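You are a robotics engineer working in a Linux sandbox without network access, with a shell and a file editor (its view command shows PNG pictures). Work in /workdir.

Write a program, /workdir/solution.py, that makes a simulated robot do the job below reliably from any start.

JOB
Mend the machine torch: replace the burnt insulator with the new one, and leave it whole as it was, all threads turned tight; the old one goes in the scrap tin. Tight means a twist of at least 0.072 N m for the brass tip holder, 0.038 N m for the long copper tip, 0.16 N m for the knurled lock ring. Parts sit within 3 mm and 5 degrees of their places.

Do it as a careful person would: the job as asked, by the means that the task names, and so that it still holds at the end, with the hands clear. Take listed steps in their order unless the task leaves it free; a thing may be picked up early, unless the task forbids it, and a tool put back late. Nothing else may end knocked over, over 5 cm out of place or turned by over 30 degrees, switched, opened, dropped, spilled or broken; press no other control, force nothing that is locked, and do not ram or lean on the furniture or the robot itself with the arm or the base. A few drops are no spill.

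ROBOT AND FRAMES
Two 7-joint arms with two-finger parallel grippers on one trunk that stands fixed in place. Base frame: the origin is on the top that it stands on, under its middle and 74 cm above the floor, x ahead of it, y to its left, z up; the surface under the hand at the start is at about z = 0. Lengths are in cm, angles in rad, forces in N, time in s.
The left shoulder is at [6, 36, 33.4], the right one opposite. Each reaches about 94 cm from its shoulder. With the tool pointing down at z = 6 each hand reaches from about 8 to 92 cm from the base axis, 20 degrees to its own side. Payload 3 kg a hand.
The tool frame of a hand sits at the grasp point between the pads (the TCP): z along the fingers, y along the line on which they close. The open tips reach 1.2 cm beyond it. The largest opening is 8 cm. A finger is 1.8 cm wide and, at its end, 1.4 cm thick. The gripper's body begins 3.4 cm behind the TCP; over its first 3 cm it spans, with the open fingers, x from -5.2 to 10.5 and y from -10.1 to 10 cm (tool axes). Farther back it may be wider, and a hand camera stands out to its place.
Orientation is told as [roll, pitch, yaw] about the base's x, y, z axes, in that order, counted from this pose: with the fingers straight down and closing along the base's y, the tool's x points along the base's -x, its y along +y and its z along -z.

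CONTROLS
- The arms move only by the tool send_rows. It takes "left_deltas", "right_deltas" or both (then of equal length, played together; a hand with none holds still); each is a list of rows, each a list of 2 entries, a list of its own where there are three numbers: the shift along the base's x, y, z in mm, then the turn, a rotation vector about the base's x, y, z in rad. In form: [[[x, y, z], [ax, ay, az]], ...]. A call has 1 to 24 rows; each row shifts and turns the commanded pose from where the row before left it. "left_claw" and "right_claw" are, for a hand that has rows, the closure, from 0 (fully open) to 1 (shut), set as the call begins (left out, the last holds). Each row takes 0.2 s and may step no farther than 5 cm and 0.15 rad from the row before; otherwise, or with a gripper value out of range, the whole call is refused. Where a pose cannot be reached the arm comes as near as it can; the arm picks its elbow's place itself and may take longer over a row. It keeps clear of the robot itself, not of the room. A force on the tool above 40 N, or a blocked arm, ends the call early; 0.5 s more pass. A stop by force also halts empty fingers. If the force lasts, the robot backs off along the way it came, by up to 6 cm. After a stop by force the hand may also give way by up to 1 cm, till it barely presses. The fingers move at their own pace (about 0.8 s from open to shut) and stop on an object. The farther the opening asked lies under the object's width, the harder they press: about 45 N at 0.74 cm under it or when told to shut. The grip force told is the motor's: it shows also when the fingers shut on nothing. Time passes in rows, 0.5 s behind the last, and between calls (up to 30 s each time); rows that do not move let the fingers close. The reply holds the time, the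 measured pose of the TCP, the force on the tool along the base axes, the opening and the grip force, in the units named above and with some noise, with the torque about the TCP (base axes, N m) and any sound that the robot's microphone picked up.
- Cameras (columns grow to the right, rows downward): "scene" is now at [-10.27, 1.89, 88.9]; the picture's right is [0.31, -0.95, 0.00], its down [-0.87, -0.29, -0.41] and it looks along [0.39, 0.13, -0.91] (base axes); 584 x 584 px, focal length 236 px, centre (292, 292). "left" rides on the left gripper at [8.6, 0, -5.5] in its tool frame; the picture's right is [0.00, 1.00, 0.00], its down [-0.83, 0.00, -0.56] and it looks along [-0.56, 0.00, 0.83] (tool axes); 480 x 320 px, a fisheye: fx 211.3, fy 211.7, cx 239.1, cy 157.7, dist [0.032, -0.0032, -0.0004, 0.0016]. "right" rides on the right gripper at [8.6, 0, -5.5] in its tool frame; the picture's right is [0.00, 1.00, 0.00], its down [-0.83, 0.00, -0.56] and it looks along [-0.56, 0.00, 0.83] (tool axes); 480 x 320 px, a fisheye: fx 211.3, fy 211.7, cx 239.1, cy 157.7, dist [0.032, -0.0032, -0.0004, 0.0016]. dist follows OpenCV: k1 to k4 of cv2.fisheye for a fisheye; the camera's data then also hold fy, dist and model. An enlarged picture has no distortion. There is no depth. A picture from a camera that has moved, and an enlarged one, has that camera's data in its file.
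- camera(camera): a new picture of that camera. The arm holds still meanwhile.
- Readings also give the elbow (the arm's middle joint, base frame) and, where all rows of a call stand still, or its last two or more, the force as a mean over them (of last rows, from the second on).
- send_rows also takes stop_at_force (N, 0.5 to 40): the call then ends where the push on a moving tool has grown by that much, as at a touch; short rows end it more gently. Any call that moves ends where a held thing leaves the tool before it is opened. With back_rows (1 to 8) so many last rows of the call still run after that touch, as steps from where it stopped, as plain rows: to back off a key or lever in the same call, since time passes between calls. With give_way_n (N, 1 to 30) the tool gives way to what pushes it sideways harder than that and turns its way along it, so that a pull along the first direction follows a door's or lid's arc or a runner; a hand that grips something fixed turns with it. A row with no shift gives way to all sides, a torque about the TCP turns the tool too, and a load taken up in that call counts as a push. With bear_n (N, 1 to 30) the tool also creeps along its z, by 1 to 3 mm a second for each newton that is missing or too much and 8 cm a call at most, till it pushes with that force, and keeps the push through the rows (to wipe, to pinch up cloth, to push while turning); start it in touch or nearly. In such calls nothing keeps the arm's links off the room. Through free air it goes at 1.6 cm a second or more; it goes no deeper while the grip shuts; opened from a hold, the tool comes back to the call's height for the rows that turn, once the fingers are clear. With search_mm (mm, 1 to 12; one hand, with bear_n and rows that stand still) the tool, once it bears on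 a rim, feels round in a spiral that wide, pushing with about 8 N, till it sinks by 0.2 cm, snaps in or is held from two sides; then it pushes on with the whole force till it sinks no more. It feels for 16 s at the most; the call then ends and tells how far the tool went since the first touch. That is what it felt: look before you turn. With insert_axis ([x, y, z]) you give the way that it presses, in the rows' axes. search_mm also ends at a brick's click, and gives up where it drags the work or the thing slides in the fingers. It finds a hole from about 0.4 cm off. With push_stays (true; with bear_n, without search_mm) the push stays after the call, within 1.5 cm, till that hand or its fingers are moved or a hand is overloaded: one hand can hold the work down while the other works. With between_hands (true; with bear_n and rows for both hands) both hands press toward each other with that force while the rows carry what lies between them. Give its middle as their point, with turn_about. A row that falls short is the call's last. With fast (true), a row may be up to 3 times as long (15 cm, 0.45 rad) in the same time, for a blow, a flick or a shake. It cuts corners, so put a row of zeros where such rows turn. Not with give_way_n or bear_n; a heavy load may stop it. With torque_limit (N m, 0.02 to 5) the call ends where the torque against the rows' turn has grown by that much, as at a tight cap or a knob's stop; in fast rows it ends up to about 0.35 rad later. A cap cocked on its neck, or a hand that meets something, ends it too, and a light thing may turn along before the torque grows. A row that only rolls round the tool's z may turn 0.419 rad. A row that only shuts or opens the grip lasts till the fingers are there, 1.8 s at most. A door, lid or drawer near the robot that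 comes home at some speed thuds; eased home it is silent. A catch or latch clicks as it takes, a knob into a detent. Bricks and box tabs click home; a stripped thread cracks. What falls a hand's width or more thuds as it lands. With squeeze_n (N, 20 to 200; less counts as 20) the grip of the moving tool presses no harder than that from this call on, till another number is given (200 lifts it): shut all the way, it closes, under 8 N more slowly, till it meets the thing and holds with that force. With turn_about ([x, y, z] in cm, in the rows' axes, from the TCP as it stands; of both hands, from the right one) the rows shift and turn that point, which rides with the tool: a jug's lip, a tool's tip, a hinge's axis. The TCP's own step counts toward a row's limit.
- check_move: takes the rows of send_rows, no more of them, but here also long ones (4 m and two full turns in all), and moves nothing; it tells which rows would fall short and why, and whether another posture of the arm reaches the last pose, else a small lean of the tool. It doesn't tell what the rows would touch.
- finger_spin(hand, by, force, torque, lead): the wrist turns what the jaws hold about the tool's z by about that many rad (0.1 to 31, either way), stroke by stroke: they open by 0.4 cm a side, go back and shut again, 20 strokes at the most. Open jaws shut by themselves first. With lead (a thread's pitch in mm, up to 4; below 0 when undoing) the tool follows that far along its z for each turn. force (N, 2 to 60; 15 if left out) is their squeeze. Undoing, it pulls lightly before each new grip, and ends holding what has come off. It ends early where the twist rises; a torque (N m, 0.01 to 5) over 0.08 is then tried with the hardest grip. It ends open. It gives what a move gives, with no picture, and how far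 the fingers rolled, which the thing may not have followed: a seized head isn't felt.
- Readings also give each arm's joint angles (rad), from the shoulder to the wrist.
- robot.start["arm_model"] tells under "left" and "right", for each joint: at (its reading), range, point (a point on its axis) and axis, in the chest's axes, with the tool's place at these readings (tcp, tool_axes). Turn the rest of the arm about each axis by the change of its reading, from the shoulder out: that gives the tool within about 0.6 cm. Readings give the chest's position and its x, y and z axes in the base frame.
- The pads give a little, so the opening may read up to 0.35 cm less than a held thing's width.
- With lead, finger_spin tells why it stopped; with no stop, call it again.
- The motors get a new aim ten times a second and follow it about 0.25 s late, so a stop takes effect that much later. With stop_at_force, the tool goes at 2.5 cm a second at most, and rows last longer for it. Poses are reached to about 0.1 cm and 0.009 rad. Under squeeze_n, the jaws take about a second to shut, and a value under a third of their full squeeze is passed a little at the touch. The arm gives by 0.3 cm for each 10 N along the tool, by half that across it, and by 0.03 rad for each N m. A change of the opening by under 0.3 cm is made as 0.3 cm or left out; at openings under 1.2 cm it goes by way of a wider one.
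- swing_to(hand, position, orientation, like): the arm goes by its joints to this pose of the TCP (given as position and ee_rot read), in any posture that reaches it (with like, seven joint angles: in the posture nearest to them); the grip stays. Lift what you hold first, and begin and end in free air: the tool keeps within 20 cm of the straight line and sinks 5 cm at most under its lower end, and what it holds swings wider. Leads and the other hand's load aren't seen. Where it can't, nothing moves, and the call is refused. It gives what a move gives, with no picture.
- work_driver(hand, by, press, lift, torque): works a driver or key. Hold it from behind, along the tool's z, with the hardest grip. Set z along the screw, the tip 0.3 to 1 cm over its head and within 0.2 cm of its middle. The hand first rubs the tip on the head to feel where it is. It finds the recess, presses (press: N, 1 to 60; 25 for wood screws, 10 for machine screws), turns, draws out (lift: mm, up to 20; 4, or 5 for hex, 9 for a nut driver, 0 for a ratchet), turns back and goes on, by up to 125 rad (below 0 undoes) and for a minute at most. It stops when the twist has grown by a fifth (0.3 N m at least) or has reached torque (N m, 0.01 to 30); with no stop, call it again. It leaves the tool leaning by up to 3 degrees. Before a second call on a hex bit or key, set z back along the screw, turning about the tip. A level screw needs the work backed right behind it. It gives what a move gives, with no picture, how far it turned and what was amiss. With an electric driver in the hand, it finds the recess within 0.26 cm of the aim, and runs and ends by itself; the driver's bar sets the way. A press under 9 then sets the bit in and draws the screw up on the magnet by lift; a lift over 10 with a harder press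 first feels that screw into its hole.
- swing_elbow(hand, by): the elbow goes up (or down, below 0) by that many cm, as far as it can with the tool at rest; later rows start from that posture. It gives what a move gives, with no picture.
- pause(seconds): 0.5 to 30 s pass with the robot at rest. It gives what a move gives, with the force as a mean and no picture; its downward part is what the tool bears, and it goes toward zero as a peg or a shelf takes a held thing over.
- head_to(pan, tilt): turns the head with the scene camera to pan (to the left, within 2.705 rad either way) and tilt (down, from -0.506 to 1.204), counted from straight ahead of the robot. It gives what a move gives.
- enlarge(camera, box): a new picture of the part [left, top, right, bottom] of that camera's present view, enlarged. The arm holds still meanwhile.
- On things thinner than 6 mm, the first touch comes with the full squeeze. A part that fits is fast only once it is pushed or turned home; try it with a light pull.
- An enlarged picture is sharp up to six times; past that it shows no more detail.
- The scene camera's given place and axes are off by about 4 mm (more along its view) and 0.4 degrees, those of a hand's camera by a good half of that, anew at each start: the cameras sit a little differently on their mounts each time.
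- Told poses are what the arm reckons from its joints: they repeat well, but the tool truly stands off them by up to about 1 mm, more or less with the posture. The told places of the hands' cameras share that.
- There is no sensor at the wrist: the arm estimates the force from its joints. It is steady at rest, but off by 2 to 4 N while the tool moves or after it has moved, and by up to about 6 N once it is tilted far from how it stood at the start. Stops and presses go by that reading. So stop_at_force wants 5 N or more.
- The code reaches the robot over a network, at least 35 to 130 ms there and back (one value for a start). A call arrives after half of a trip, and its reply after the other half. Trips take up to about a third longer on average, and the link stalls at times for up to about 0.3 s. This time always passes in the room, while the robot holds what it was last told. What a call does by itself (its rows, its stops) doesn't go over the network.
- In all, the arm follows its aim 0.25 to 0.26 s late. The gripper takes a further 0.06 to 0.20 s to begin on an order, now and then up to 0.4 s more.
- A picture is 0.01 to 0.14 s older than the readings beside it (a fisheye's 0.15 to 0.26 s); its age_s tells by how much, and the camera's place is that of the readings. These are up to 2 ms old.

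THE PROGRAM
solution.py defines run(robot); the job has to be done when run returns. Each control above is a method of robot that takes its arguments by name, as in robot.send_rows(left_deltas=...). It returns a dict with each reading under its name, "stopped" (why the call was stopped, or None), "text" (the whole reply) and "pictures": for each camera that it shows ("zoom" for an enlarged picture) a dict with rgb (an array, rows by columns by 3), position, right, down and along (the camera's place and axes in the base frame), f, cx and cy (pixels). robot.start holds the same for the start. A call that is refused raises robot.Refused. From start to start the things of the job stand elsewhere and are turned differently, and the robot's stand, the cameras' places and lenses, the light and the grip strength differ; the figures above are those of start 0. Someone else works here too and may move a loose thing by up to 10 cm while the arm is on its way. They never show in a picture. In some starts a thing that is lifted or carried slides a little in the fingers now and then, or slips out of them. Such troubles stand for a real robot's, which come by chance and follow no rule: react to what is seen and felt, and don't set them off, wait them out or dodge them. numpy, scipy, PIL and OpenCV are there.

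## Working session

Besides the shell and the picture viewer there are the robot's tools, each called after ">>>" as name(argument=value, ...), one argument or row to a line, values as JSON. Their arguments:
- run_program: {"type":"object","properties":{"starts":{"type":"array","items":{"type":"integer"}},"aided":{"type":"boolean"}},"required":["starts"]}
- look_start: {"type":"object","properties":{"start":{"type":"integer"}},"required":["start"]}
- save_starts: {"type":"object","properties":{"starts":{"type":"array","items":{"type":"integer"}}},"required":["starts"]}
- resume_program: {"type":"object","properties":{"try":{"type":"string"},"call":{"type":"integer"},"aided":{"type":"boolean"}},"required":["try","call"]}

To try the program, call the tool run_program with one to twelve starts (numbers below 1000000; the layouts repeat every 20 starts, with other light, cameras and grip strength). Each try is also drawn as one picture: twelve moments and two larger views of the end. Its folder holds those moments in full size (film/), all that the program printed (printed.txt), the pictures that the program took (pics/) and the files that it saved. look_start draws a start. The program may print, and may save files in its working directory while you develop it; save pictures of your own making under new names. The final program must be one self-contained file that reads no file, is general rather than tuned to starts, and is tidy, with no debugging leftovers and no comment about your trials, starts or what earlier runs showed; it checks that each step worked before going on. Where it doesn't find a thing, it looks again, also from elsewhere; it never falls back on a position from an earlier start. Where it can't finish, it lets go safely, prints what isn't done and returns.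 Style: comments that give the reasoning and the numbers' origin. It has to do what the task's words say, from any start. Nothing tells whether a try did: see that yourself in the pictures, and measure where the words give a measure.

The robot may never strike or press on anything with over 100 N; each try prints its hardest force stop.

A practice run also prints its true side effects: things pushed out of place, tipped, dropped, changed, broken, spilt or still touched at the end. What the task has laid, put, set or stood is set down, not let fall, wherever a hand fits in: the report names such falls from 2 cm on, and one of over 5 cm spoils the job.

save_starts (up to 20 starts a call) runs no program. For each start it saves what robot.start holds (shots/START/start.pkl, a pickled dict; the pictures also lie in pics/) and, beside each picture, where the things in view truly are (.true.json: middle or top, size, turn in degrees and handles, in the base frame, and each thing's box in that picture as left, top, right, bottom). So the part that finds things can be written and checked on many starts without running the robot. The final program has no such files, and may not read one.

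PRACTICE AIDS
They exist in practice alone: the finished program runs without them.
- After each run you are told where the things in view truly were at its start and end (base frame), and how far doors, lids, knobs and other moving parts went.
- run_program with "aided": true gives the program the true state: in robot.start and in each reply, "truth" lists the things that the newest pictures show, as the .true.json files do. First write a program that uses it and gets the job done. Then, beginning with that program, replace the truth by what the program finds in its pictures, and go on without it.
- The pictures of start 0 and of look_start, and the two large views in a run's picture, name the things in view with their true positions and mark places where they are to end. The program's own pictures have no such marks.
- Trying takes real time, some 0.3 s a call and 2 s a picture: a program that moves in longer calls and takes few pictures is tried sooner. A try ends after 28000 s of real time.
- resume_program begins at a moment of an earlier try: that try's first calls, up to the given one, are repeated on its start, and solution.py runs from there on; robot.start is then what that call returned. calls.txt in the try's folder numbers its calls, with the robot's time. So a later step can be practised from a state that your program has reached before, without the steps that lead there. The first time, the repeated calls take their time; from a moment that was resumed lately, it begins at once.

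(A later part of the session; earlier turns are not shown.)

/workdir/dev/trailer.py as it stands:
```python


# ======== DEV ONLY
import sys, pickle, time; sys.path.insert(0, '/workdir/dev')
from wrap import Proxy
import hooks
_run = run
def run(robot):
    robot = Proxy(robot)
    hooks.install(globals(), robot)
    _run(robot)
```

```bash
cd /workdir && ls && ls dev && cat dev/build.sh && wc -l dev/p*.py && cat dev/p1_geometry.py
```

```text
dev
pics
runs
shots
solution.py
start0
__pycache__
build.sh
hooks.py
job.py
job_aided_old.py
kin.py
lg.sh
lib.py
mont.py
p1_geometry.py
p2_vision.py
p3_arm.py
p4_job.py
pk.py
q.py
sol_aided.py
sum.py
trailer.py
tweak.py
v1
vis.py
wrap.py
#!/bin/bash
cd /workdir; python - "$1" <<'P'
import sys
parts=[open(f'dev/{n}.py').read().strip('\n') for n in ('p1_geometry','p2_vision','p3_arm','p4_job')]
s='\n\n\n'.join(parts)+'\n'
if sys.argv[1]=='dev': s+=open('dev/trailer.py').read()
open('solution.py','w').write(s); compile(s,'solution.py','exec')
P
  247 dev/p1_geometry.py
  190 dev/p2_vision.py
  187 dev/p3_arm.py
  639 dev/p4_job.py
   10 dev/pk.py
 1273 total
"""Mend the machine torch: swap its burnt insulator for the new one and scrap the old.

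From the neck up the torch is: insulator and gas diffuser (both loose on a stem), tip
holder (screwed on, the tip screwed into it), nozzle (loose) and lock ring (screwed on
over the nozzle's flange). The parts come off from the top, wait on the table and go
back in the reverse order. The tip stays in its holder and the ring on its nozzle.

One arm does all the work on the torch, so only that arm needs the torch's axis to a
fraction of a millimetre. The other carries what lies out of the first one's reach.

Lengths are in cm, angles in rad, forces in N, twists in N m. A hand's pose is the array
[x, y, z, yaw, pitch]. The sizes of things are measured from pictures and by touch.
"""
import cv2
import numpy as np
from scipy.spatial.transform import Rotation

UP = np.array([0.0, 0.0, 1.0])
TURN = 2 * np.pi


class Setback(Exception):
    """A step has not worked; the text says why."""


# ---------------------------------------------------------------- geometry

def unit(v):
    return v / np.linalg.norm(v, axis=-1, keepdims=True)


def wrap(angle):
    return (angle + np.pi) % TURN - np.pi


def at(xy, z):
    return np.array([xy[0], xy[1], z], float)


def pose(xy, z, yaw, pitch=0.0):
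    return np.array([xy[0], xy[1], z, yaw, pitch], float)


def raised(p, z):
    """The same pose at another height."""
    return pose(p, z, p[3], p[4])


def line(a, b, step=4.0, turn=0.14):
    """Poses from a (left out) to b, within a row's limits of 5 cm and 0.15 rad."""
    n = max(np.linalg.norm(b[:3] - a[:3]) / step, np.linalg.norm(b[3:] - a[3:]) / turn)
    return list(np.linspace(a, b, max(1, int(np.ceil(n))) + 1)[1:])


def gap(a, b):
    """How far apart two poses are; a radian moves the hand's ends by 10 cm."""
    return np.linalg.norm((a - b) * [1, 1, 1, 10, 10])


def tool_axes(yaw, pitch):
    """The tool's x, y, z as columns. A positive pitch lifts the camera's side."""
    return Rotation.from_euler("yz", [pitch, yaw]).as_matrix() * [-1, 1, -1]


def lattice(xs, ys, zs):
    return np.stack(np.meshgrid(xs, ys, zs), -1).reshape(-1, 3).astype(float)


def around(reach, step):
    """The offsets from -reach to reach, zero among them."""
    n = round(reach / step)
    return np.arange(-n, n + 1) * step


def local(points, place):
    """Coordinates along and across a thing that stands at place = (x, y, yaw)."""
    d, c, s = points[..., :2] - place[:2], np.cos(place[2]), np.sin(place[2])
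    return d @ [c, s], d @ [-s, c]


def placed(points, places):
    """A thing's own points in the base frame, for each of the places (x, y, yaw)."""
    x, y, yaw = places.T[..., None]
    c, s, (a, b, z) = np.cos(yaw), np.sin(yaw), points.T
    return np.stack(np.broadcast_arrays(x + c * a - s * b, y + s * a + c * b, z), -1)


# ---------------------------------------------------------------- the things

# Colour tests. They take log(red/green), log(blue/green) and log(green), each less the
# table's, which cancels a camera's cast and exposure. Each bound lies about halfway
# between the table (0, 0, 0) and the material, whose usual values are given.
def is_green(a, b, light):
    return (a < -0.25) & (b < 0.1)  # (-0.55, -0.25)


def is_copper(a, b, light):
    return (a > 0.25) & (b < -0.2)  # (0.5, -0.6)


def is_brass(a, b, light):
    return (a > 0.05) & (b < -0.3)  # (0.2, -0.8); copper passes too


def is_red(a, b, light):
    return (a > 0.25) & (b > -0.1)  # (0.55, 0.2)


def is_blue(a, b, light):
    return (a < 0.05) & (b > 0.25)  # (-0.15, 0.5)


def is_white(a, b, light):
    return (a > -0.25) & (b > 0.08) & (light > -0.4)  # (-0.08, 0.16, 0.3)


def is_dark(a, b, light):
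    return light < -0.7  # -1.2 and less


SPARE = 1.4  # the open fingers pass a part by 0.7 on each side


class Part:
    """A round part of the torch.

    profile: (height, radius) from its foot up; bore: the radius of its hole;
    seat: the height of its foot when it is set on the torch; hold: the TCP's height over
    its foot; widths: the least and the most that the gripper reads when it holds the part;
    sag: how much lower than its foot's due place something of it may hang;
    droop: the slope of its axis when it lies on its side.
    """

    def __init__(self, name, profile, bore, seat, colour=None, hold=0.0, widths=(0, 0), sag=0.0, droop=0.0):
        self.name, self.profile, self.bore, self.seat = name, np.array(profile, float), bore, seat
        self.colour, self.hold, self.widths, self.sag, self.droop = colour, hold, widths, sag, droop
        self.height, self.radius = self.profile.max(0)
        self.hang = hold + sag
        self.opening = widths[1] + SPARE


# The short parts are held with the finger tips (1.2 beyond the TCP) just over their foot.
OLD = Part("burnt insulator", [(0, 0.96), (1.0, 0.96)], 0.58, 7.0, is_dark, 1.4, (1.6, 2.1), 0.5)
NEW = Part("new insulator", [(0, 0.96), (1.0, 0.96)], 0.58, 7.0, is_green, 1.4, (1.6, 2.1), 0.5)
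DIFFUSER = Part("gas diffuser", [(0, 0.95), (1.6, 0.95)], 0.57, 8.0, is_white, 1.45, (1.6, 2.1), 1.0)
HOLDER = Part("tip holder", [(0, 0.85), (2.2, 0.85), (2.2, 0.47), (3.6, 0.47), (4.4, 0.29)],
              0, 10.15, is_brass, 1.5, (1.35, 1.95), 1.5)
# The nozzle has the loose lock ring round its foot. It is held on its straight wall with its
# top 0.8 under the gripper's body; the ring sags by 0.9, and it can slide by 4 and still hang on.
NOZZLE = Part("nozzle", [(0, 1.87), (1.7, 1.87), (1.7, 1.28), (6.4, 1.28), (8.8, 1.03)],
              0.81, 5.4, is_copper, 5.9, (2.0, 2.85), 4.9, 0.12)
# Two outlines that are only looked at: the ring alone, and ring and nozzle screwed down.
RING = Part("lock ring", [(0, 1.87), (1.7, 1.87)], 1.28, 4.55, widths=(3.4, 4.1))
TORCH = Part("torch", [(0, 1.85), (1.7, 1.85), (1.7, 1.28), (7.25, 1.28), (9.65, 1.03)], 0.81, 4.55)


class Thread:
    """A screwed part and the strokes that turn it.

    home: the height of its foot when it is tight; tight, loose: the height of the grip then
    and when it is just off; started: the turns made in putting it on;
    slant: the hand's pitch; rolls: the ends of a stroke, as yaws from the arm's heading.
    """

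    def __init__(self, part, home, tight, loose, lead, started, slant, opening, rolls):
        self.part, self.home, self.tight, self.loose, self.lead = part, home, tight, loose, lead
        self.started, self.slant, self.opening, self.rolls = started, slant, opening, rolls
        self.turns = (loose - tight) / lead

    def grip(self, axis, yaw, z):
        """A slanted hand stays 0.3 back, which keeps its body 0.5 clear of the nozzle."""
        back = 0.3 * tool_axes(yaw, self.slant)[:, 2] * (self.slant > 0)
        return np.r_[at(axis, z) - back, yaw, self.slant]

    def sweep(self, axis, yaws, z, rise=0.0):
        """Poses round the axis from the first yaw (left out) to the second."""
        n = max(1, int(np.ceil(abs(yaws[1] - yaws[0]) / 0.145)))
        return [self.grip(axis, *p) for p in np.linspace([yaws[0], z], [yaws[1], z + rise], n + 1)[1:]]


# The fingers are too short to reach the ring from above, past the nozzle. Slanted by 50 degrees
# the hand has the nozzle's top between its body and its camera, and can sweep a third of a turn.
RING_THREAD = Thread(RING, 4.55, 5.4, 6.3, 0.15, 0.0, np.radians(50), 4.9, (0.4, 2.5))
HOLDER_THREAD = Thread(HOLDER, 9.6, 11.1, 11.65, 0.125, 0.67, 0.0, 2.9, (-1.25, 2.94))

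NECK_TOP, STEM_TOP = 7.1, 10.5  # how high the lock ring may sit, and the end of the stud on the bare stem
TIP_GRIP = 13.25  # here the pads are on the tip alone, 0.25 over the holder
PLATE, BLOCK, TIN = (4.5, 6.0, 1.0), (2.4, 2.4, 2.7), (6.0, 5.0, 3.0)  # half sides and top
TIN_FLOOR = 0.4
LEAFLET_HALF, LEAFLET_TOP, LEAFLET_DEPTH, LEAFLET_LEAN = 21.0, 26.5, 19.3, 0.53


def shell(low, high, gap=1.0):
    """Points on the faces of a box."""
    points = lattice(*[np.linspace(a, b, int(np.ceil((b - a) / gap)) + 1) for a, b in zip(low, high)])
    return points[(np.isclose(points, low) | np.isclose(points, high)).any(1)]


# The hand in tool axes: the gripper's body in two steps, the box on its back, the camera
# and the wrist.
HAND = np.vstack([shell([-1.9, -10.3, -6], [1.9, 10.3, -3.6]), shell([-2.8, -10.5, -11], [2.8, 10.5, -6], 2),
                  shell([-5.3, -2, -8.6], [-3, 2, -4.8]), shell([7.5, -1.3, -8.6], [11, 1.3, -5.3]),
                  shell([-4.5, -4.5, -27], [4.5, 4.5, -11], 2.5)])


def finger_points(opening):
    w = opening / 2
    finger = np.vstack([shell([-0.9, w, -0.8], [0.9, w + 1.4, 1.2], 0.7),
                        shell([-1.1, w + 0.8, -3.6], [1.1, w + 2.6, -1.6])])
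    return np.vstack([finger, finger * [1, -1, 1]])


def hand_depth(pitch):
    """How high the TCP has to be for the hand to clear the table by 0.15 at that pitch."""
    return 0.15 - (np.vstack([HAND, finger_points(0)]) @ tool_axes(0, pitch)[2]).min()


# Obstacles are functions that give, for points, a lower bound of the distance from them.
def post(xy, radius, top):
    xy = np.array(xy[:2], float)
    return lambda p: np.maximum(np.linalg.norm(p[..., :2] - xy, axis=-1) - radius, p[..., 2] - top)


def rod(part, foot, axis):
    def distance(p):
        along = (p - foot) @ axis
        across = np.linalg.norm(p - foot - along[..., None] * axis, axis=-1)
        return np.max([across - part.radius, -along, along - part.height], 0)
    return distance


def slab(place, size, hollow=False):
    def distance(p):
        a, b = local(p, place)
        out = np.maximum(np.abs(a) - size[0], np.abs(b) - size[1])
        return np.maximum(np.abs(out + 0.3) - 0.3 if hollow else out, p[..., 2] - size[2])
    return distance


def easel(place):
    """The leaflet, by the middle of its foot line; it leans back towards its own +y."""
    def distance(p):
        a, b = local(p, place)
        face = (LEAFLET_LEAN * p[..., 2] - b) / np.hypot(1, LEAFLET_LEAN)
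        return np.max([np.abs(a) - LEAFLET_HALF, face, p[..., 2] - LEAFLET_TOP, b - LEAFLET_DEPTH], 0)
    return distance
```

```bash
cd /workdir && cat dev/p2_vision.py
```

```text
# ---------------------------------------------------------------- seeing

FINGER_ROW = 205  # the fingers and the gripper's body fill a hand camera's picture from here down
EDGE = 0.03  # a slope of the log picture that is well over the grain's and the wood's
SEEN = 0.28  # an outline scores 0.45 and more on its part, 0.16 at the most on bare wood
SURE = 0.6  # on a wrong thing it scores 0.45 at the most
LOCATED = 0.45  # a border scores 0.6 and more on its thing


class View:
    """A picture with its camera's data. wood is the table's colour for that camera."""

    def __init__(self, picture, eye_error, wood):
        self.rgb, self.wood = picture["rgb"], wood
        self.eye = np.array(picture["position"]) + eye_error
        self.axes = unit(np.array([picture[k] for k in ("right", "down", "along")], float))
        self.focal = np.array([picture["f"], picture.get("fy") or picture["f"]])
        self.middle = np.array([picture["cx"], picture["cy"]])
        self.lens = picture["dist"] if picture.get("model") == "fisheye" else None

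    def project(self, points):
        d = (points - self.eye) @ self.axes.T
        r = np.maximum(np.hypot(d[..., 0], d[..., 1]), 1e-9)
        angle = np.minimum(np.arctan2(r, d[..., 2]), 1.5)
        if self.lens is None:
            radius = np.tan(angle)
        else:
            radius = angle * (1 + np.polyval([*self.lens[::-1], 0], angle * angle))
        return self.middle + self.focal * d[..., :2] * (radius / r)[..., None]

    def shows(self, points):
        """Which points fall in the part of a fisheye picture that the hand leaves free."""
        uv = self.project(points)
        return (np.linalg.norm(uv - self.middle, axis=-1) < 225) & (uv[..., 1] > 2) & (uv[..., 1] < FINGER_ROW)

    def sample(self, image, points):
        """The image's values where the points fall; zero outside it."""
        uv, image = self.project(points).astype(np.float32).reshape(1, -1, 2), image.astype(np.float32)
        found = [cv2.remap(image, uv[:, k:k + 30000], None, cv2.INTER_LINEAR)  # it takes under 2 ** 15
                 for k in range(0, uv.shape[1], 30000)]
        return np.hstack(found).reshape(points.shape[:-1] + image.shape[2:])

    def logs(self, blur):
        """In logarithms an edge is as strong in the shade as in the light."""
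        return np.log(cv2.GaussianBlur(self.rgb.astype(np.float32), (0, 0), blur) + 8)

    def colours(self):
        red, green, blue = self.logs(0.8).transpose(2, 0, 1)
        return np.dstack([red - green, blue - green, green]) - self.wood

    def mask(self, colour):
        return colour(*self.colours().transpose(2, 0, 1))

    def edges(self, point, step):
        """Cosine and sine of twice the gradient's direction, fading out where it is weak.

        They are blurred so that a search round the point, in such steps, misses no edge.
        """
        blur = max(1.0, 0.6 * step * self.focal[0] / np.linalg.norm(point - self.eye))
        logs = self.logs(blur)
        gx, gy = (cv2.Sobel(logs, cv2.CV_32F, *order) * blur / 8 for order in ((1, 0), (0, 1)))
        xx, yy, xy = (gx * gx).mean(2), (gy * gy).mean(2), (gx * gy).mean(2)
        return np.dstack([xx - yy, 2 * xy]) / (xx + yy + EDGE ** 2)[..., None]


def border(size, grow, z):
    """Points round a rectangle of the given half sides, grown by so much."""
    steps = np.linspace(-1, 1, 7)
    points = lattice(steps, steps, [0])
    return points[np.abs(points).max(1) == 1] * (np.array(size) + grow) + z * UP


def leaflet_border(grow):
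    """Points along the foot and up the lower half of both sides of the leaflet's face."""
    foot = [(a, 0, 0) for a in np.linspace(-20, 20, 21)]
    sides = [(s * (LEAFLET_HALF + grow), LEAFLET_LEAN * z, z) for s in (-1, 1) for z in range(2, 12)]
    return np.vstack([np.array(foot) + [0, -grow, 0], sides])


def locate(views, colour, inside, outside, places):
    """Find a large thing by its colour: the place (x, y, yaw) at which most of the points
    just inside its border show the colour and fewest of those just outside do.

    Starts from the best of the given places and returns the place and a score up to 1.
    """
    masks = [cv2.GaussianBlur(v.mask(colour).astype(np.float32), (0, 0), 1.5) for v in views]

    def share(points):
        shown = [v.shows(points) for v in views]
        hits = sum(s * v.sample(m, points) for v, m, s in zip(views, masks, shown))
        return (hits / np.maximum(sum(shown), 1)).mean(-1)

    for reach in (3.0, 1.0, 0.3, 0.0):
        scores = np.concatenate([share(placed(inside, p)) - share(placed(outside, p))
                                 for p in np.array_split(places, len(places) // 2000 + 1)])
        best = places[scores.argmax()]
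        places = best + reach * lattice(around(1, 0.25), around(1, 0.25), around(0.12, 0.03))
    return best, scores.max()


def outline(part, foot, axis, eye):
    """The part's edges that the eye sees, as points from its foot and their tangents."""
    to_eye = eye - foot
    across = to_eye - (to_eye @ axis) * axis
    u = unit(across)
    v = np.cross(axis, u)
    heights, radii = part.profile.T
    square = np.r_[True, np.diff(heights) == 0] | np.r_[np.diff(heights) == 0, True]
    rims = list(part.profile[square])
    if part.bore:
        rims.append((part.height * (to_eye @ axis > part.height / 2), part.bore))
    points, tangents = [], []
    for h, r in rims:
        a = np.linspace(0, TURN, int(14 + 22 * r), endpoint=False)[:, None]
        points.append(h * axis + r * (np.cos(a) * u + np.sin(a) * v))
        tangents.append(np.cos(a) * v - np.sin(a) * u)
    for (h0, r0), (h1, r1) in zip(part.profile[:-1], part.profile[1:]):
        if h1 == h0:
            continue
        # A cone's wall turns away from the eye where the cosine of the angle from u is:
        cosine = (r0 + (r1 - r0) * (to_eye @ axis - h0) / (h1 - h0)) / np.linalg.norm(across)
        for side in (-1, 1) if abs(cosine) < 1 else ():
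            w = cosine * u + side * np.sqrt(1 - cosine ** 2) * v
            a, b = h0 * axis + r0 * w, h1 * axis + r1 * w
            points.append(a + np.linspace(0.1, 0.9, int(2 + 4 * (h1 - h0)))[:, None] * (b - a))
            tangents.append(np.tile(unit(b - a), (len(points[-1]), 1)))
    points, tangents = np.vstack(points), np.vstack(tangents)
    rays = points[:, None] + unit(to_eye - points)[:, None] * np.arange(0.1, 9, 0.1)[:, None]
    along = rays @ axis
    wall = np.interp(along, heights, radii, left=0, right=0)
    seen = (np.linalg.norm(rays - along[..., None] * axis, axis=-1) > wall - 0.03).all(1)
    return points[seen], tangents[seen]


def match(view, edges, part, feet, axis):
    """For each foot, how well the picture's edges run along the part's outline (up to 1)."""
    foot = feet.mean(0)
    points, tangents = outline(part, foot, axis, view.eye)
    du, dv = (view.project(foot + points + 0.01 * tangents) - view.project(foot + points)).T
    angle = 2 * np.arctan2(dv, du)
    found = view.sample(edges, feet[:, None] + points)
    return -(found[..., 0] * np.cos(angle) + found[..., 1] * np.sin(angle)).mean(1)


def fit_upright(view, part, foot, reach, depth=False):
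    """Score, foot and axis of the upright part within reach of a guess, sought coarse to fine.

    With depth the height is sought too; only the long torch tells that in one picture.
    """
    for reach, step in ((reach, 0.12 if depth else 0.08), (0.25, 0.04), (0.06, 0.015)):
        feet = foot + lattice(around(reach, step), around(reach, step), around(min(reach, 1) * depth, step))
        scores = match(view, view.edges(foot, step), part, feet, UP)
        foot = feet[scores.argmax()]
    return scores.max(), foot, UP


def fit_fallen(view, part, ground, reach):
    """The same for a part that lies on its side within reach of a point of the ground."""
    heading, middle = 0.0, ground + (part.radius + part.droop * (part.radius - part.height / 2)) * UP
    for reach, step, turns in ((reach, reach / 12, around(3.1, 0.15)), (0.4, 0.1, around(0.2, 0.05)),
                               (0.12, 0.04, around(0.06, 0.02))):
        edges, middles = view.edges(middle, step), middle + lattice(around(reach, step), around(reach, step), [0])
        axes = [unit(np.array([np.cos(h), np.sin(h), -part.droop])) for h in heading + turns]
        scores = np.array([match(view, edges, part, middles - a * part.height / 2, a) for a in axes])
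        k, n = np.unravel_index(scores.argmax(), scores.shape)
        heading, middle = heading + turns[k], middles[n]
    return scores.max(), middle - axes[k] * part.height / 2, axes[k]


def level(view, part, axis):
    """The height of the part's foot on the torch's axis, and its score."""
    feet = at(axis, part.seat) + lattice(around(0.06, 0.06), around(0.06, 0.06), np.arange(-1, 3, 0.03))
    scores = match(view, view.edges(feet[0], 0.05), part, feet, UP)
    return feet[scores.argmax(), 2], scores.max()


def spots(view, part, points, things):
    """The points, best first, where a patch of the part's colour stands out from its ground
    and none of the known things is in the line of sight."""
    mask = view.mask(part.colour).astype(np.float32)
    # From the overview's height a part is some 5 pixels in radius.
    patches = cv2.GaussianBlur(mask, (0, 0), 2.5) - cv2.GaussianBlur(mask, (0, 0), 8)
    scores = view.sample(patches, points) * view.shows(points)
    points = points[np.argsort(-scores)[:np.sum(scores > 0.08)]]
    rays = np.linspace(points, view.eye, 80)
    points = points[np.min([distance(rays) for distance in things], (0, 1)) > 0.3]
    while len(points):
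        yield points[0]
        points = points[np.linalg.norm(points - points[0], axis=1) > 3]
```

```bash
cd /workdir && cat dev/p3_arm.py
```

```text
# ---------------------------------------------------------------- one arm

NEAR, FAR = 31.0, 75.0  # from its base, an arm reaches the table upright between these


class Arm:
    """One arm with its gripper and camera. aim is the commanded pose, which rows count from."""

    def __init__(self, robot, side):
        self.robot, self.side = robot, side
        self.sign = 1 if side == "left" else -1
        model = robot.start["arm_model"][side]
        self.base = np.array(model["point"][0][:2])
        self.wrist = np.sort(self.sign * np.array(model["range"][6]))
        self.opening, self.load = 8.0, None
        self.offset = 0.0  # of the load's axis from the TCP, along the tool's x
        self.barred = []  # poses at which the arm has got stuck
        self.eye_error, self.wood, self.mount = np.zeros(3), 0.0, None
        self.read(robot.start)
        self.adopt()

    def read(self, reply):
        self.pos = np.array(reply[self.side + "_position"])
        self.axes = Rotation.from_euler("xyz", reply[self.side + "_ee_rot"]).as_matrix() * [-1, 1, -1]
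        self.width, self.joints = reply[self.side + "_width"], reply[self.side + "_joint angles"]
        self.reply = reply

    def adopt(self, near=None):
        """Take the measured pose as the aim, as the robot does after a stop.

        The yaw counts on past half a turn, as the wrist joint does; near tells which turn.
        """
        if near is None:
            near = self.heading(self.pos) + self.sign * self.joints[6]
        yaw = near + wrap(np.arctan2(-self.axes[0, 1], self.axes[1, 1]) - near)
        self.aim = np.r_[self.pos, yaw, np.arctan2(self.axes[2, 0], -self.axes[2, 2])]
        self.aim_axes = self.axes

    def heading(self, xy):
        return np.arctan2(xy[1] - self.base[1], xy[0] - self.base[0])

    def reach(self, points):
        return np.linalg.norm(points[..., :2] - self.base, axis=-1)

    def roll_range(self, xy):
        """The yaws that keep the wrist 0.3 from its stops, as (least, most)."""
        return self.heading(xy) + self.wrist + [0.3, -0.3]

    def may_reach(self, p):
        """A first, cheap test, by the wrist's place 21 behind the TCP."""
        least, most = self.roll_range(p)
        return least < p[3] < most and NEAR < self.reach(p[:3] - 21 * tool_axes(*p[3:])[:, 2]) < FAR

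    def rows(self, poses):
        """Rows through the poses, rounded as the robot rounds them, and where they lead."""
        pos, axes, rows = self.aim[:3], self.aim_axes, []
        for p in poses:
            shift = np.round((p[:3] - pos) * 10, 1)
            turn = np.round(Rotation.from_matrix(tool_axes(*p[3:]) @ axes.T).as_rotvec(), 3)
            turn *= np.abs(turn).max() > 0.0015  # a resting row stays one
            pos, axes = pos + shift / 10, Rotation.from_rotvec(turn).as_matrix() @ axes
            rows.append([shift.tolist(), turn.tolist()])
        return rows, pos, axes

    def can(self, stops):
        """Whether the arm can follow straight lines through the stops."""
        lines = list(zip([self.aim, *stops], stops))
        if any(gap(p, q) < 2.5 for q in self.barred for a, b in lines for p in line(a, b, 2.0)):
            return False
        poses = [p for a, b in lines for p in line(a, b, 99, 2.0)]
        reply = self.robot.check_move(**{self.side + "_deltas": self.rows(poses)[0]})
        return "fall short" not in reply["text"]

    def play(self, poses, opening=None, **options):
        """Go through the poses, a row each. False if the arm stopped or fell short."""
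        if opening is not None:
            self.opening = opening
        for k in range(0, len(poses), 24):
            batch = poses[k:k + 24]
            rows, pos, axes = self.rows(batch)
            order = {self.side + "_deltas": rows, self.side + "_claw": 1 - self.opening / 8}
            self.read(self.robot.send_rows(**order, **options))
            arrived = not self.reply["stopped"] and "out of reach" not in self.reply["text"]
            if arrived:
                self.aim, self.aim_axes = np.r_[pos, batch[-1][3:]], axes
            else:
                self.adopt(batch[len(batch) // 2][3])
            if self.load and "left the tool" in self.reply["text"]:
                self.shut()  # that is also told of a part that has only slid; the width decides
                raise Setback(f"the {self.load.name} has slid in the fingers")
            if self.load and self.width < 0.5:
                name, self.load = self.load.name, None
                raise Setback(f"the {name} has slipped out of the fingers")
            if not arrived:
                return False
        return True

    def path(self, stops, step):
        """Straight lines through the stops; a resting row at each keeps the arm from cutting it."""
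        return [p for a, b in zip([self.aim, *stops], stops) if np.abs(b - a).max() > 0.01
                for p in line(a, b, step) + [b]]

    def follow(self, poses, opening=None):
        if not self.play(poses, opening):
            self.barred.append(self.aim)
            why = self.reply["stopped"] or "out of reach"
            raise Setback(f"the {self.side} arm did not get to {poses[-1][:3].round()} ({why})")

    def go(self, goal, step=4.0):
        self.follow(self.path([goal], step))

    def rise(self, z, step=4.0):
        self.go(raised(self.aim, max(z, self.aim[2])), step=step)

    def centre(self, goal):
        """Joint friction leaves the hand up to 0.1 off: aim past the goal by what is missing."""
        self.go(goal)
        for _ in range(2):
            miss = goal[:2] - self.pos[:2]
            if np.linalg.norm(miss) > 0.04:
                self.go(self.aim + np.r_[miss, 0, 0, 0])

    def lower(self, z, force, opening=None):
        """Go down to z or until the push has grown by force. Returns what is left of the way.

        The force reading jumps by up to 4 N as the arm sets off, so one early stop proves nothing.
        """
        goal = raised(self.aim, z)
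        for _ in range(2):
            self.play([self.aim, *line(self.aim, goal, 0.4), goal], opening, stop_at_force=force)
            if self.pos[2] - z < 0.6:
                break
        return self.pos[2] - z

    def shut(self, squeeze=22):
        """Grip; 22 N hold a part against some 18 N along the fingers, and then let it slide."""
        self.play([self.aim], 0.0, squeeze_n=squeeze)

    def open(self, opening=None):
        """Let go; if no opening is given, one that leaves the usual room round what is held."""
        self.load = None
        self.play([self.aim], opening or min(self.width + SPARE, 8.0))

    def expect(self, part, widths=None):
        """Make sure that the shut fingers have the part between them."""
        least, most = widths or part.widths
        if not least < self.width < most:
            raise Setback(f"the fingers do not find the {part.name}")

    def twisted(self):
        """With the upper arm upright, joints 1 and 3 share an axis and drift apart as the hand
        rolls. The elbow would then swing out sideways, towards the wall, on the next long way."""
        return abs(self.joints[2]) > 1.1

    def untwist(self):
        q = self.joints
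        self.read(self.robot.swing_to(hand=self.side, position=self.pos.tolist(),
                                      orientation=list(self.reply[self.side + "_ee_rot"]),
                                      like=[q[0] + q[2], q[1], 0.0, q[3], 0.0, q[5], q[6]]))
        self.adopt()

    def view(self, picture):
        return View(picture, self.axes @ self.eye_error, self.wood)

    def look(self):
        picture = self.robot.camera(camera=self.side)["pictures"][self.side]
        if self.mount is None:
            self.mount = self.view(picture)  # the same camera, in tool axes
            self.mount.eye, self.mount.axes = (self.mount.eye - self.pos) @ self.axes, self.mount.axes @ self.axes
        view = self.view(picture)
        if np.isscalar(self.wood):
            # The middle of the picture looks at the table's working area, which is mostly bare.
            table = lattice(np.arange(14, 38), np.arange(-20, 20), [0])
            self.wood = view.wood = np.median(view.sample(view.colours(), table[view.shows(table)]), 0)
        return view

    def zoom(self, part, foot, margin):
        """An enlarged picture that takes in the part and a margin round it."""
        r = part.radius + margin
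        box = foot + lattice([-r, r], [-r, r], [0, part.height])
        pixels = self.mount.project((box - self.pos) @ self.axes)
        low, high, size = pixels.min(0), pixels.max(0), self.mount.rgb.shape[1::-1]
        half = np.clip((high - low).max() / 2, 40, 110)  # under 80 pixels it shows no more
        middle = np.clip((low + high) / 2, half, np.array(size) - half)
        box = [int(v) for v in np.r_[middle - half, middle + half]]
        return self.view(self.robot.enlarge(camera=self.side, box=box)["pictures"]["zoom"])
```

```bash
cd /workdir && sed -n 1,330p dev/p4_job.py
```

```text
# ---------------------------------------------------------------- the job

TRIES = 8
HOVER = 2.3  # the TCP's height over a part for a look at it: the finger tips are 1.1 clear
# The pitches at which the hand still gets its finger tips down to the table: the camera
# is in the way beyond the first, the box on the hand's back beyond the second.
LOW, HIGH = np.radians([-30, 50])
# What the hand does at a part, as (turn, pitch): one grip, or two a quarter turn apart.
ONCE, TWICE = [(0.0, 0.0)], [(turn, 0.0) for turn in np.linspace(0, np.pi / 2, 7)]


class Job:
    def __init__(self, robot):
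        self.robot = robot
        self.arms = Arm(robot, "left"), Arm(robot, "right")
        self.main = self.helper = self.active = None
        self.torch = self.plate = self.leaflet = self.tin = None
        self.on_torch = {OLD, DIFFUSER, HOLDER, NOZZLE}
        self.places = {}  # the foot and the axis of each part that is off the torch and not in a hand
        # The robot's own mast with its foot and bracket, and the arms' bases.
        self.body = [post([0, 0], 5, 9), slab(np.zeros(3), (7.5, 3, 12)), post([-1, 0], 3, 99),
                     *[post(arm.base - [3, 0], 11, 40) for arm in self.arms]]

    # ---- room to move

    @property
    def stack(self):
        """The height of the torch's top as it is now."""
        return max([STEM_TOP] + [part.seat + part.height for part in self.on_torch])

    def things(self, but=None):
        """The obstacles on the table; none before the survey, whose poses are over them all."""
        if self.leaflet is None:
            return []
        found = [easel(self.leaflet), slab(self.tin, TIN, hollow=True)]
        found += [rod(part, *place) for part, place in self.places.items() if part is not but]
        if but is not TORCH:
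            found += [slab(self.plate, PLATE), slab(self.plate, BLOCK), post(self.torch, RING.radius, NECK_TOP),
                      post(self.torch, 1.3, self.stack)]
        return found

    def room(self, p, things, opening, load=None):
        """How far the hand and its load are, at that pose, from the nearest of the things."""
        points = np.vstack([HAND, finger_points(opening)]) @ tool_axes(*p[3:]).T
        if load:
            points = np.vstack([points, shell([-load.radius] * 2 + [-load.hang], [load.radius] * 2 + [0])])
        return min([distance(p[:3] + points).min() for distance in things], default=99)

    def floor(self, points):
        """The height at which a part would stand at each point."""
        levels = (self.tin, TIN, TIN_FLOOR), (self.plate, PLATE, PLATE[2]), (self.plate, BLOCK, BLOCK[2])
        return np.max([z * (slab(place, size)(points * [1, 1, 0]) < 0) for place, size, z in levels], 0)

    def route(self, arm, goal, then=()):
        """The stops of the lowest way to the goal that keeps 1.5 clear and that the arm can
        follow, also on through the poses of then. None if there is no such way.

        Nothing on the table overhangs, so straight up and down is always free. An empty hand
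        stays over 11, which clears the tallest loose part even if that has been moved.
        """
        things, opening = self.things(), max(arm.opening, arm.width)

        def way(style, height):
            a, b = raised(arm.aim, max(arm.aim[2], height)), raised(goal, max(goal[2], height))
            middle = (a + b) / 2
            return {"straight": [a, b], "turn first": [a, np.r_[a[:3], b[3:]], b],
                    "turn last": [a, np.r_[b[:3], a[3:]], b],
                    "mid table": [a, np.r_[28, 0, middle[2:4], 0], b]}[style]

        def clear(stops):
            return all(self.room(p, things, opening, arm.load) > 1.5
                       for a, b in zip(stops, stops[1:]) for p in line(a, b, 2.0, 0.2))

        styles = ["straight", "turn first", "turn last", "mid table"]
        for height in np.arange(11, 42, 2.0):
            for style in [s for s in styles if clear(way(s, height))]:
                stops = way(style, height) + [goal]
                if arm.can(stops + list(then)):
                    return stops
                styles.remove(style)
        return None

    def use(self, arm):
        """Make the arm ready to travel. Only one arm at a time is over the work."""
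        if self.active not in (None, arm):
            self.rest(self.active)
        self.active = arm
        if arm.twisted():
            arm.rise(self.stack + 8 + (arm.load.hang if arm.load else 0))  # a swing may sink by 5
            arm.untwist()

    def travel(self, arm, goal, swings=2):
        """Go to the goal, a dozen rows at a time: too few for a twisted elbow to get far out."""
        self.use(arm)
        stops = self.route(arm, goal)
        if stops is None:
            raise Setback(f"the {arm.side} arm has no free way to {goal[:3].round()}")
        poses = arm.path(stops, 3.0 if arm.load else 4.0)
        for k in range(0, len(poses), 12):
            if k and swings and arm.twisted():
                return self.travel(arm, goal, swings - 1)
            arm.follow(poses[k:k + 12])

    def rest(self, arm):
        """Out ahead of its own base, where the elbow stands over the shoulder."""
        self.travel(arm, pose(arm.base + [48, 6 * arm.sign], 38, 0.0))

    def over_torch(self, arm, roll=0.0):
        self.travel(arm, pose(self.torch, self.stack + 3, arm.heading(self.torch) + roll))

    def grips(self, arm, part, point, series=ONCE, yaw=None, opening=None):
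        """The poses in which the arm can go through a series of (turn, pitch) with its TCP at
        a point of the part, or as low over it as the hand gets. Empty if it cannot.

        The yaw that the series counts from is free unless it is given.
        """
        yaws = arm.heading(point) + around(4, np.pi / 24) if yaw is None else yaw + TURN * np.arange(-2, 3)
        heights = [max(point[2], self.floor(point) + hand_depth(pitch)) for _, pitch in series]
        options = [[pose(point, z, y + turn, pitch) for z, (turn, pitch) in zip(heights, series)] for y in yaws]
        things, scores = self.things(but=part) + self.body, np.full(len(yaws), -np.inf)
        for k, poses in enumerate(options):
            if all(map(arm.may_reach, poses)):
                room = min(self.room(p, things, opening or part.opening) for p in poses)
                # Room counts up to 2.5; beyond that the yaw nearest to the wrist's middle wins.
                if room > 0.4:
                    scores[k] = min(room, 2.5) - 0.25 * abs(np.mean(poses, 0)[3] - arm.heading(point))
        while scores.max() > -np.inf:
            k = scores.argmax()
            self.use(arm)
            if self.route(arm, raised(options[k][0], heights[0] + 4), options[k]):
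                return options[k]
            scores[np.abs(yaws - yaws[k]) < 0.6] = -np.inf
        return []

    # ---- finding things

    def overview(self, arm):
        """Pictures from high over the table: two looking ahead, then one looking back."""
        for x, y, yaw in ((24, 2, 0.0), (24, -14, 0.0), (24, 0, -3.6)):
            self.travel(arm, pose([x, y * arm.sign], 36, yaw * arm.sign))
            yield arm.look()

    def find_tin(self, views, places):
        tin, score = locate(views, is_red, border(TIN, -0.8, TIN[2]), border(TIN, 1.2, TIN[2] / 2), places)
        if score > LOCATED:
            self.tin = tin
        return score > LOCATED

    def table_places(self, leaflet):
        """Places and turns for a large thing, in front of the leaflet with its printed pictures."""
        places = lattice(np.arange(10, 60, 1.5), np.arange(-42, 43, 1.5), np.arange(8) * np.pi / 8)
        return places[easel(leaflet)(places * [1, 1, 0]) > 3]

    def find_furnishings(self, views):
        """The leaflet, the torch's plate and the tin; False unless the views show all three."""
        facing_us = lattice(np.arange(28, 66, 1.5), np.arange(-40, 41, 2), around(0.7, 0.07) - np.pi / 2)
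        leaflet, score = locate(views, is_white, leaflet_border(-0.9), leaflet_border(0.9), facing_us)
        places = self.table_places(leaflet)
        plate, plate_score = locate(views, is_blue, border(PLATE, -0.7, PLATE[2]),
                                    border(PLATE, 1.0, PLATE[2] / 2), places)
        if min(score, plate_score) < LOCATED or not self.find_tin(views, places):
            return False
        self.leaflet, self.plate, self.torch = leaflet, plate, plate[:2].copy()
        return True

    def look_round(self):
        for arm in self.arms[::-1]:
            views = []
            for view in self.overview(arm):
                views.append(view)
                if len(views) > 1 and self.find_furnishings(views):
                    return
        raise Setback("the torch, the tin and the leaflet are not all to be seen")

    def calibrate(self, arm):
        """Find the torch's axis and how far the camera sits from its told place.

        That error turns with the hand and the torch does not, so two opposite views part them.
        """
        if arm.mount is None:
            next(self.overview(arm))
        for rolls in ((1.5, -1.6), (-0.3, -3.1)):
            terms, feet, scores = [], [], []
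            for roll in rolls:
                self.over_torch(arm, roll * arm.sign)
                guess = at(self.torch, TORCH.seat)
                score, foot, _ = fit_upright(arm.zoom(TORCH, guess, 1.0), TORCH, guess, 1.8, depth=True)
                terms.append(np.c_[np.eye(3, 2), -arm.axes])
                feet.append(foot - TORCH.seat * UP)
                scores.append(score)
            solution = np.linalg.lstsq(np.vstack(terms), np.hstack(feet), rcond=None)[0]
            if min(scores) > SEEN:
                self.torch, arm.eye_error = solution[:2], arm.eye_error + solution[2:]
                self.plate[:2] = self.torch
                return
        raise Setback(f"the {arm.side} camera does not make out the torch")

    def feel_axis(self):
        """Gripping the fixed torch pulls the hand onto its axis along the line of closing;
        two grips a quarter turn apart give the axis to some 0.02 in the arm's own reckoning."""
        arm = self.main
        self.over_torch(arm, arm.sign * np.pi / 4)
        arm.lower(NOZZLE.seat + NOZZLE.hold, 12, NOZZLE.opening)
        for roll in (0, -arm.sign * np.pi / 2):
            arm.go(pose(self.torch, arm.aim[2], arm.aim[3] + roll))
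            arm.shut()
            arm.expect(NOZZLE)
            closing = arm.axes[:2, 1]
            self.torch = self.torch + closing * (closing @ (arm.pos[:2] - self.torch))
            arm.open(NOZZLE.opening)
        arm.rise(self.stack + 3)

    def sightings(self, part):
        """Look all over the table with one hand's camera and then the other's. Yields
        (score, foot, axis) for each patch of the part's colour, read as upright and as fallen."""
        points = lattice(np.arange(-6, 70, 0.4), np.arange(-56, 56, 0.4), [0])
        points[:, 2] = self.floor(points) + part.height / 2
        reach = 1.2 + part.height / 3  # the patch may be anywhere along the part
        for arm in sorted(self.arms, key=lambda a: a is not self.active):
            for view in self.overview(arm):
                for _, spot in zip(range(3), spots(view, part, points, self.things() + self.body)):
                    ground = at(spot, self.floor(spot))
                    close = arm.zoom(part, ground, reach + part.height / 3)
                    yield max(fit_upright(close, part, ground, reach), fit_fallen(close, part, ground, reach),
                              key=lambda found: found[0])

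    def search(self, part):
        """Find the part on the table; False if it is nowhere to be seen."""
        self.places.pop(part, None)
        best = SEEN
        for score, foot, axis in self.sightings(part):
            if score > best:
                best, place = score, (foot, axis)
            if best > SURE:
                break
        if best > SEEN:
            self.places[part] = place
        return best > SEEN

    def sits(self, part, z, slack):
        """Whether the part is seen on the torch with its foot at z, from one of three sides."""
        arm = self.main
        for roll in (0, -1.0, 1.0):
            self.over_torch(arm, roll)
            found, score = level(arm.zoom(part, at(self.torch, part.seat), 1.0), part, self.torch)
            if score > SEEN and abs(found - z) < slack:
                return True
        return False

    # ---- taking and putting

    def pick(self, arm, part, poses, widths=None):
        """Take the part off the table. A grip centres it along the line of closing only, so
        for the stem it is gripped a second time, a quarter turn on."""
        foot, axis = self.places[part]
        first, last, opening = poses[0], poses[-1], (widths or part.widths)[1] + SPARE
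        arm.open(opening)
        self.travel(arm, raised(first, foot[2] + part.height + HOVER))
        if axis is UP and not first[4]:  # only then does the camera see it past the fingers
            score, foot, _ = fit_upright(arm.zoom(part, foot, 1.2), part, foot, 1.5)
            if score < SEEN:
                raise Setback(f"the {part.name} is not where it was")
            arm.go(pose(foot, *arm.aim[2:]))
        if arm.lower(first[2], 8) > 0.6:
            raise Setback(f"something is in the way of the {part.name}")
        arm.shut()
        centre = arm.pos
        if last is not first:
            arm.expect(part)
            arm.open(opening)
            arm.go(pose(centre, *last[2:]))
            arm.shut()
        arm.expect(part, widths)
        del self.places[part]
        arm.load, arm.offset = part, (centre - arm.pos) @ arm.axes[:, 0]
        arm.rise(arm.aim[2] + 3, step=1.0)

    def lift_off(self, part):
        """Draw the part off the torch with the main hand."""
        arm = self.main
        if part is HOLDER:
            self.undo(HOLDER_THREAD)
        else:
            self.over_torch(arm)
            arm.centre(arm.aim)
            arm.lower(part.seat + part.hold, 10, part.opening)
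            arm.shut()
            arm.expect(part)
        self.on_torch.remove(part)
        arm.load, arm.offset = part, 0.0
        arm.rise(self.stack + part.hang + 1.5, step=1.0)

    def set_down(self, arm, goal):
        """Lower the load at that pose until it bears, which it should 0.3 before the hand stops."""
        part = arm.load
        self.travel(arm, raised(goal, goal[2] + part.sag + 1.0))
        arm.lower(goal[2] - 0.3, 6)
        arm.open()
        self.places[part] = at(goal, self.floor(goal[:3])), UP
        arm.rise(self.places[part][0][2] + part.height + HOVER)

    def park(self, arm, next_arm, series=None, hold=None):
        """Put the arm's load on a free spot of the table that next_arm reaches too. The spot has
        room for the series (see grips), whose first pose puts it down, with the TCP at hold."""
        part = arm.load
        series = series or (TWICE if arm is self.main else ONCE)
        points = lattice(np.arange(13, 48), np.arange(-34, 35), [0])
        room = np.min([distance(points) for distance in self.things() + self.body + [slab(self.tin, TIN)]], 0)
        # The hand sweeps a circle of 11 at a height that only the torch and the nozzle reach.
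        tall = [self.torch] + [foot for other, (foot, _) in self.places.items() if NOZZLE in (other, part)]
        apart = np.array([np.linalg.norm(points[:, :2] - xy[:2], axis=1) for xy in tall])
        scores = np.minimum(room, 7) + np.minimum(apart.min(0), 14) - 0.1 * apart[0]
        scores += np.minimum(np.linalg.norm(points, axis=1) - 21, 0)  # the arms shy away from the mast
        for a in self.arms:
            # Well within the reach of the arms that need it, and well off the other's base.
            near, far = (NEAR + 5, FAR - 13) if a in (arm, next_arm) else (NEAR - 4, 99)
            scores += 2 * np.minimum(a.reach(points) - near, 0) + np.minimum(far - a.reach(points), 0)
        for _ in range(20):
            foot = points[scores.argmax()]
            poses = self.grips(arm, part, at(foot, hold or part.hold), series)
            if poses:
                return self.set_down(arm, poses[0])
            scores[np.linalg.norm(points - foot, axis=1) < 4] = -np.inf
        raise Setback(f"there is no free spot for the {part.name}")

    def ways_to_move(self, part):
        """The grips that may move a part as it stands or lies, the most useful first: the point,
        yaw and pitch, the widths, and the series and height for putting it down again."""
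        foot, axis = self.places[part]
        if axis is UP:
```

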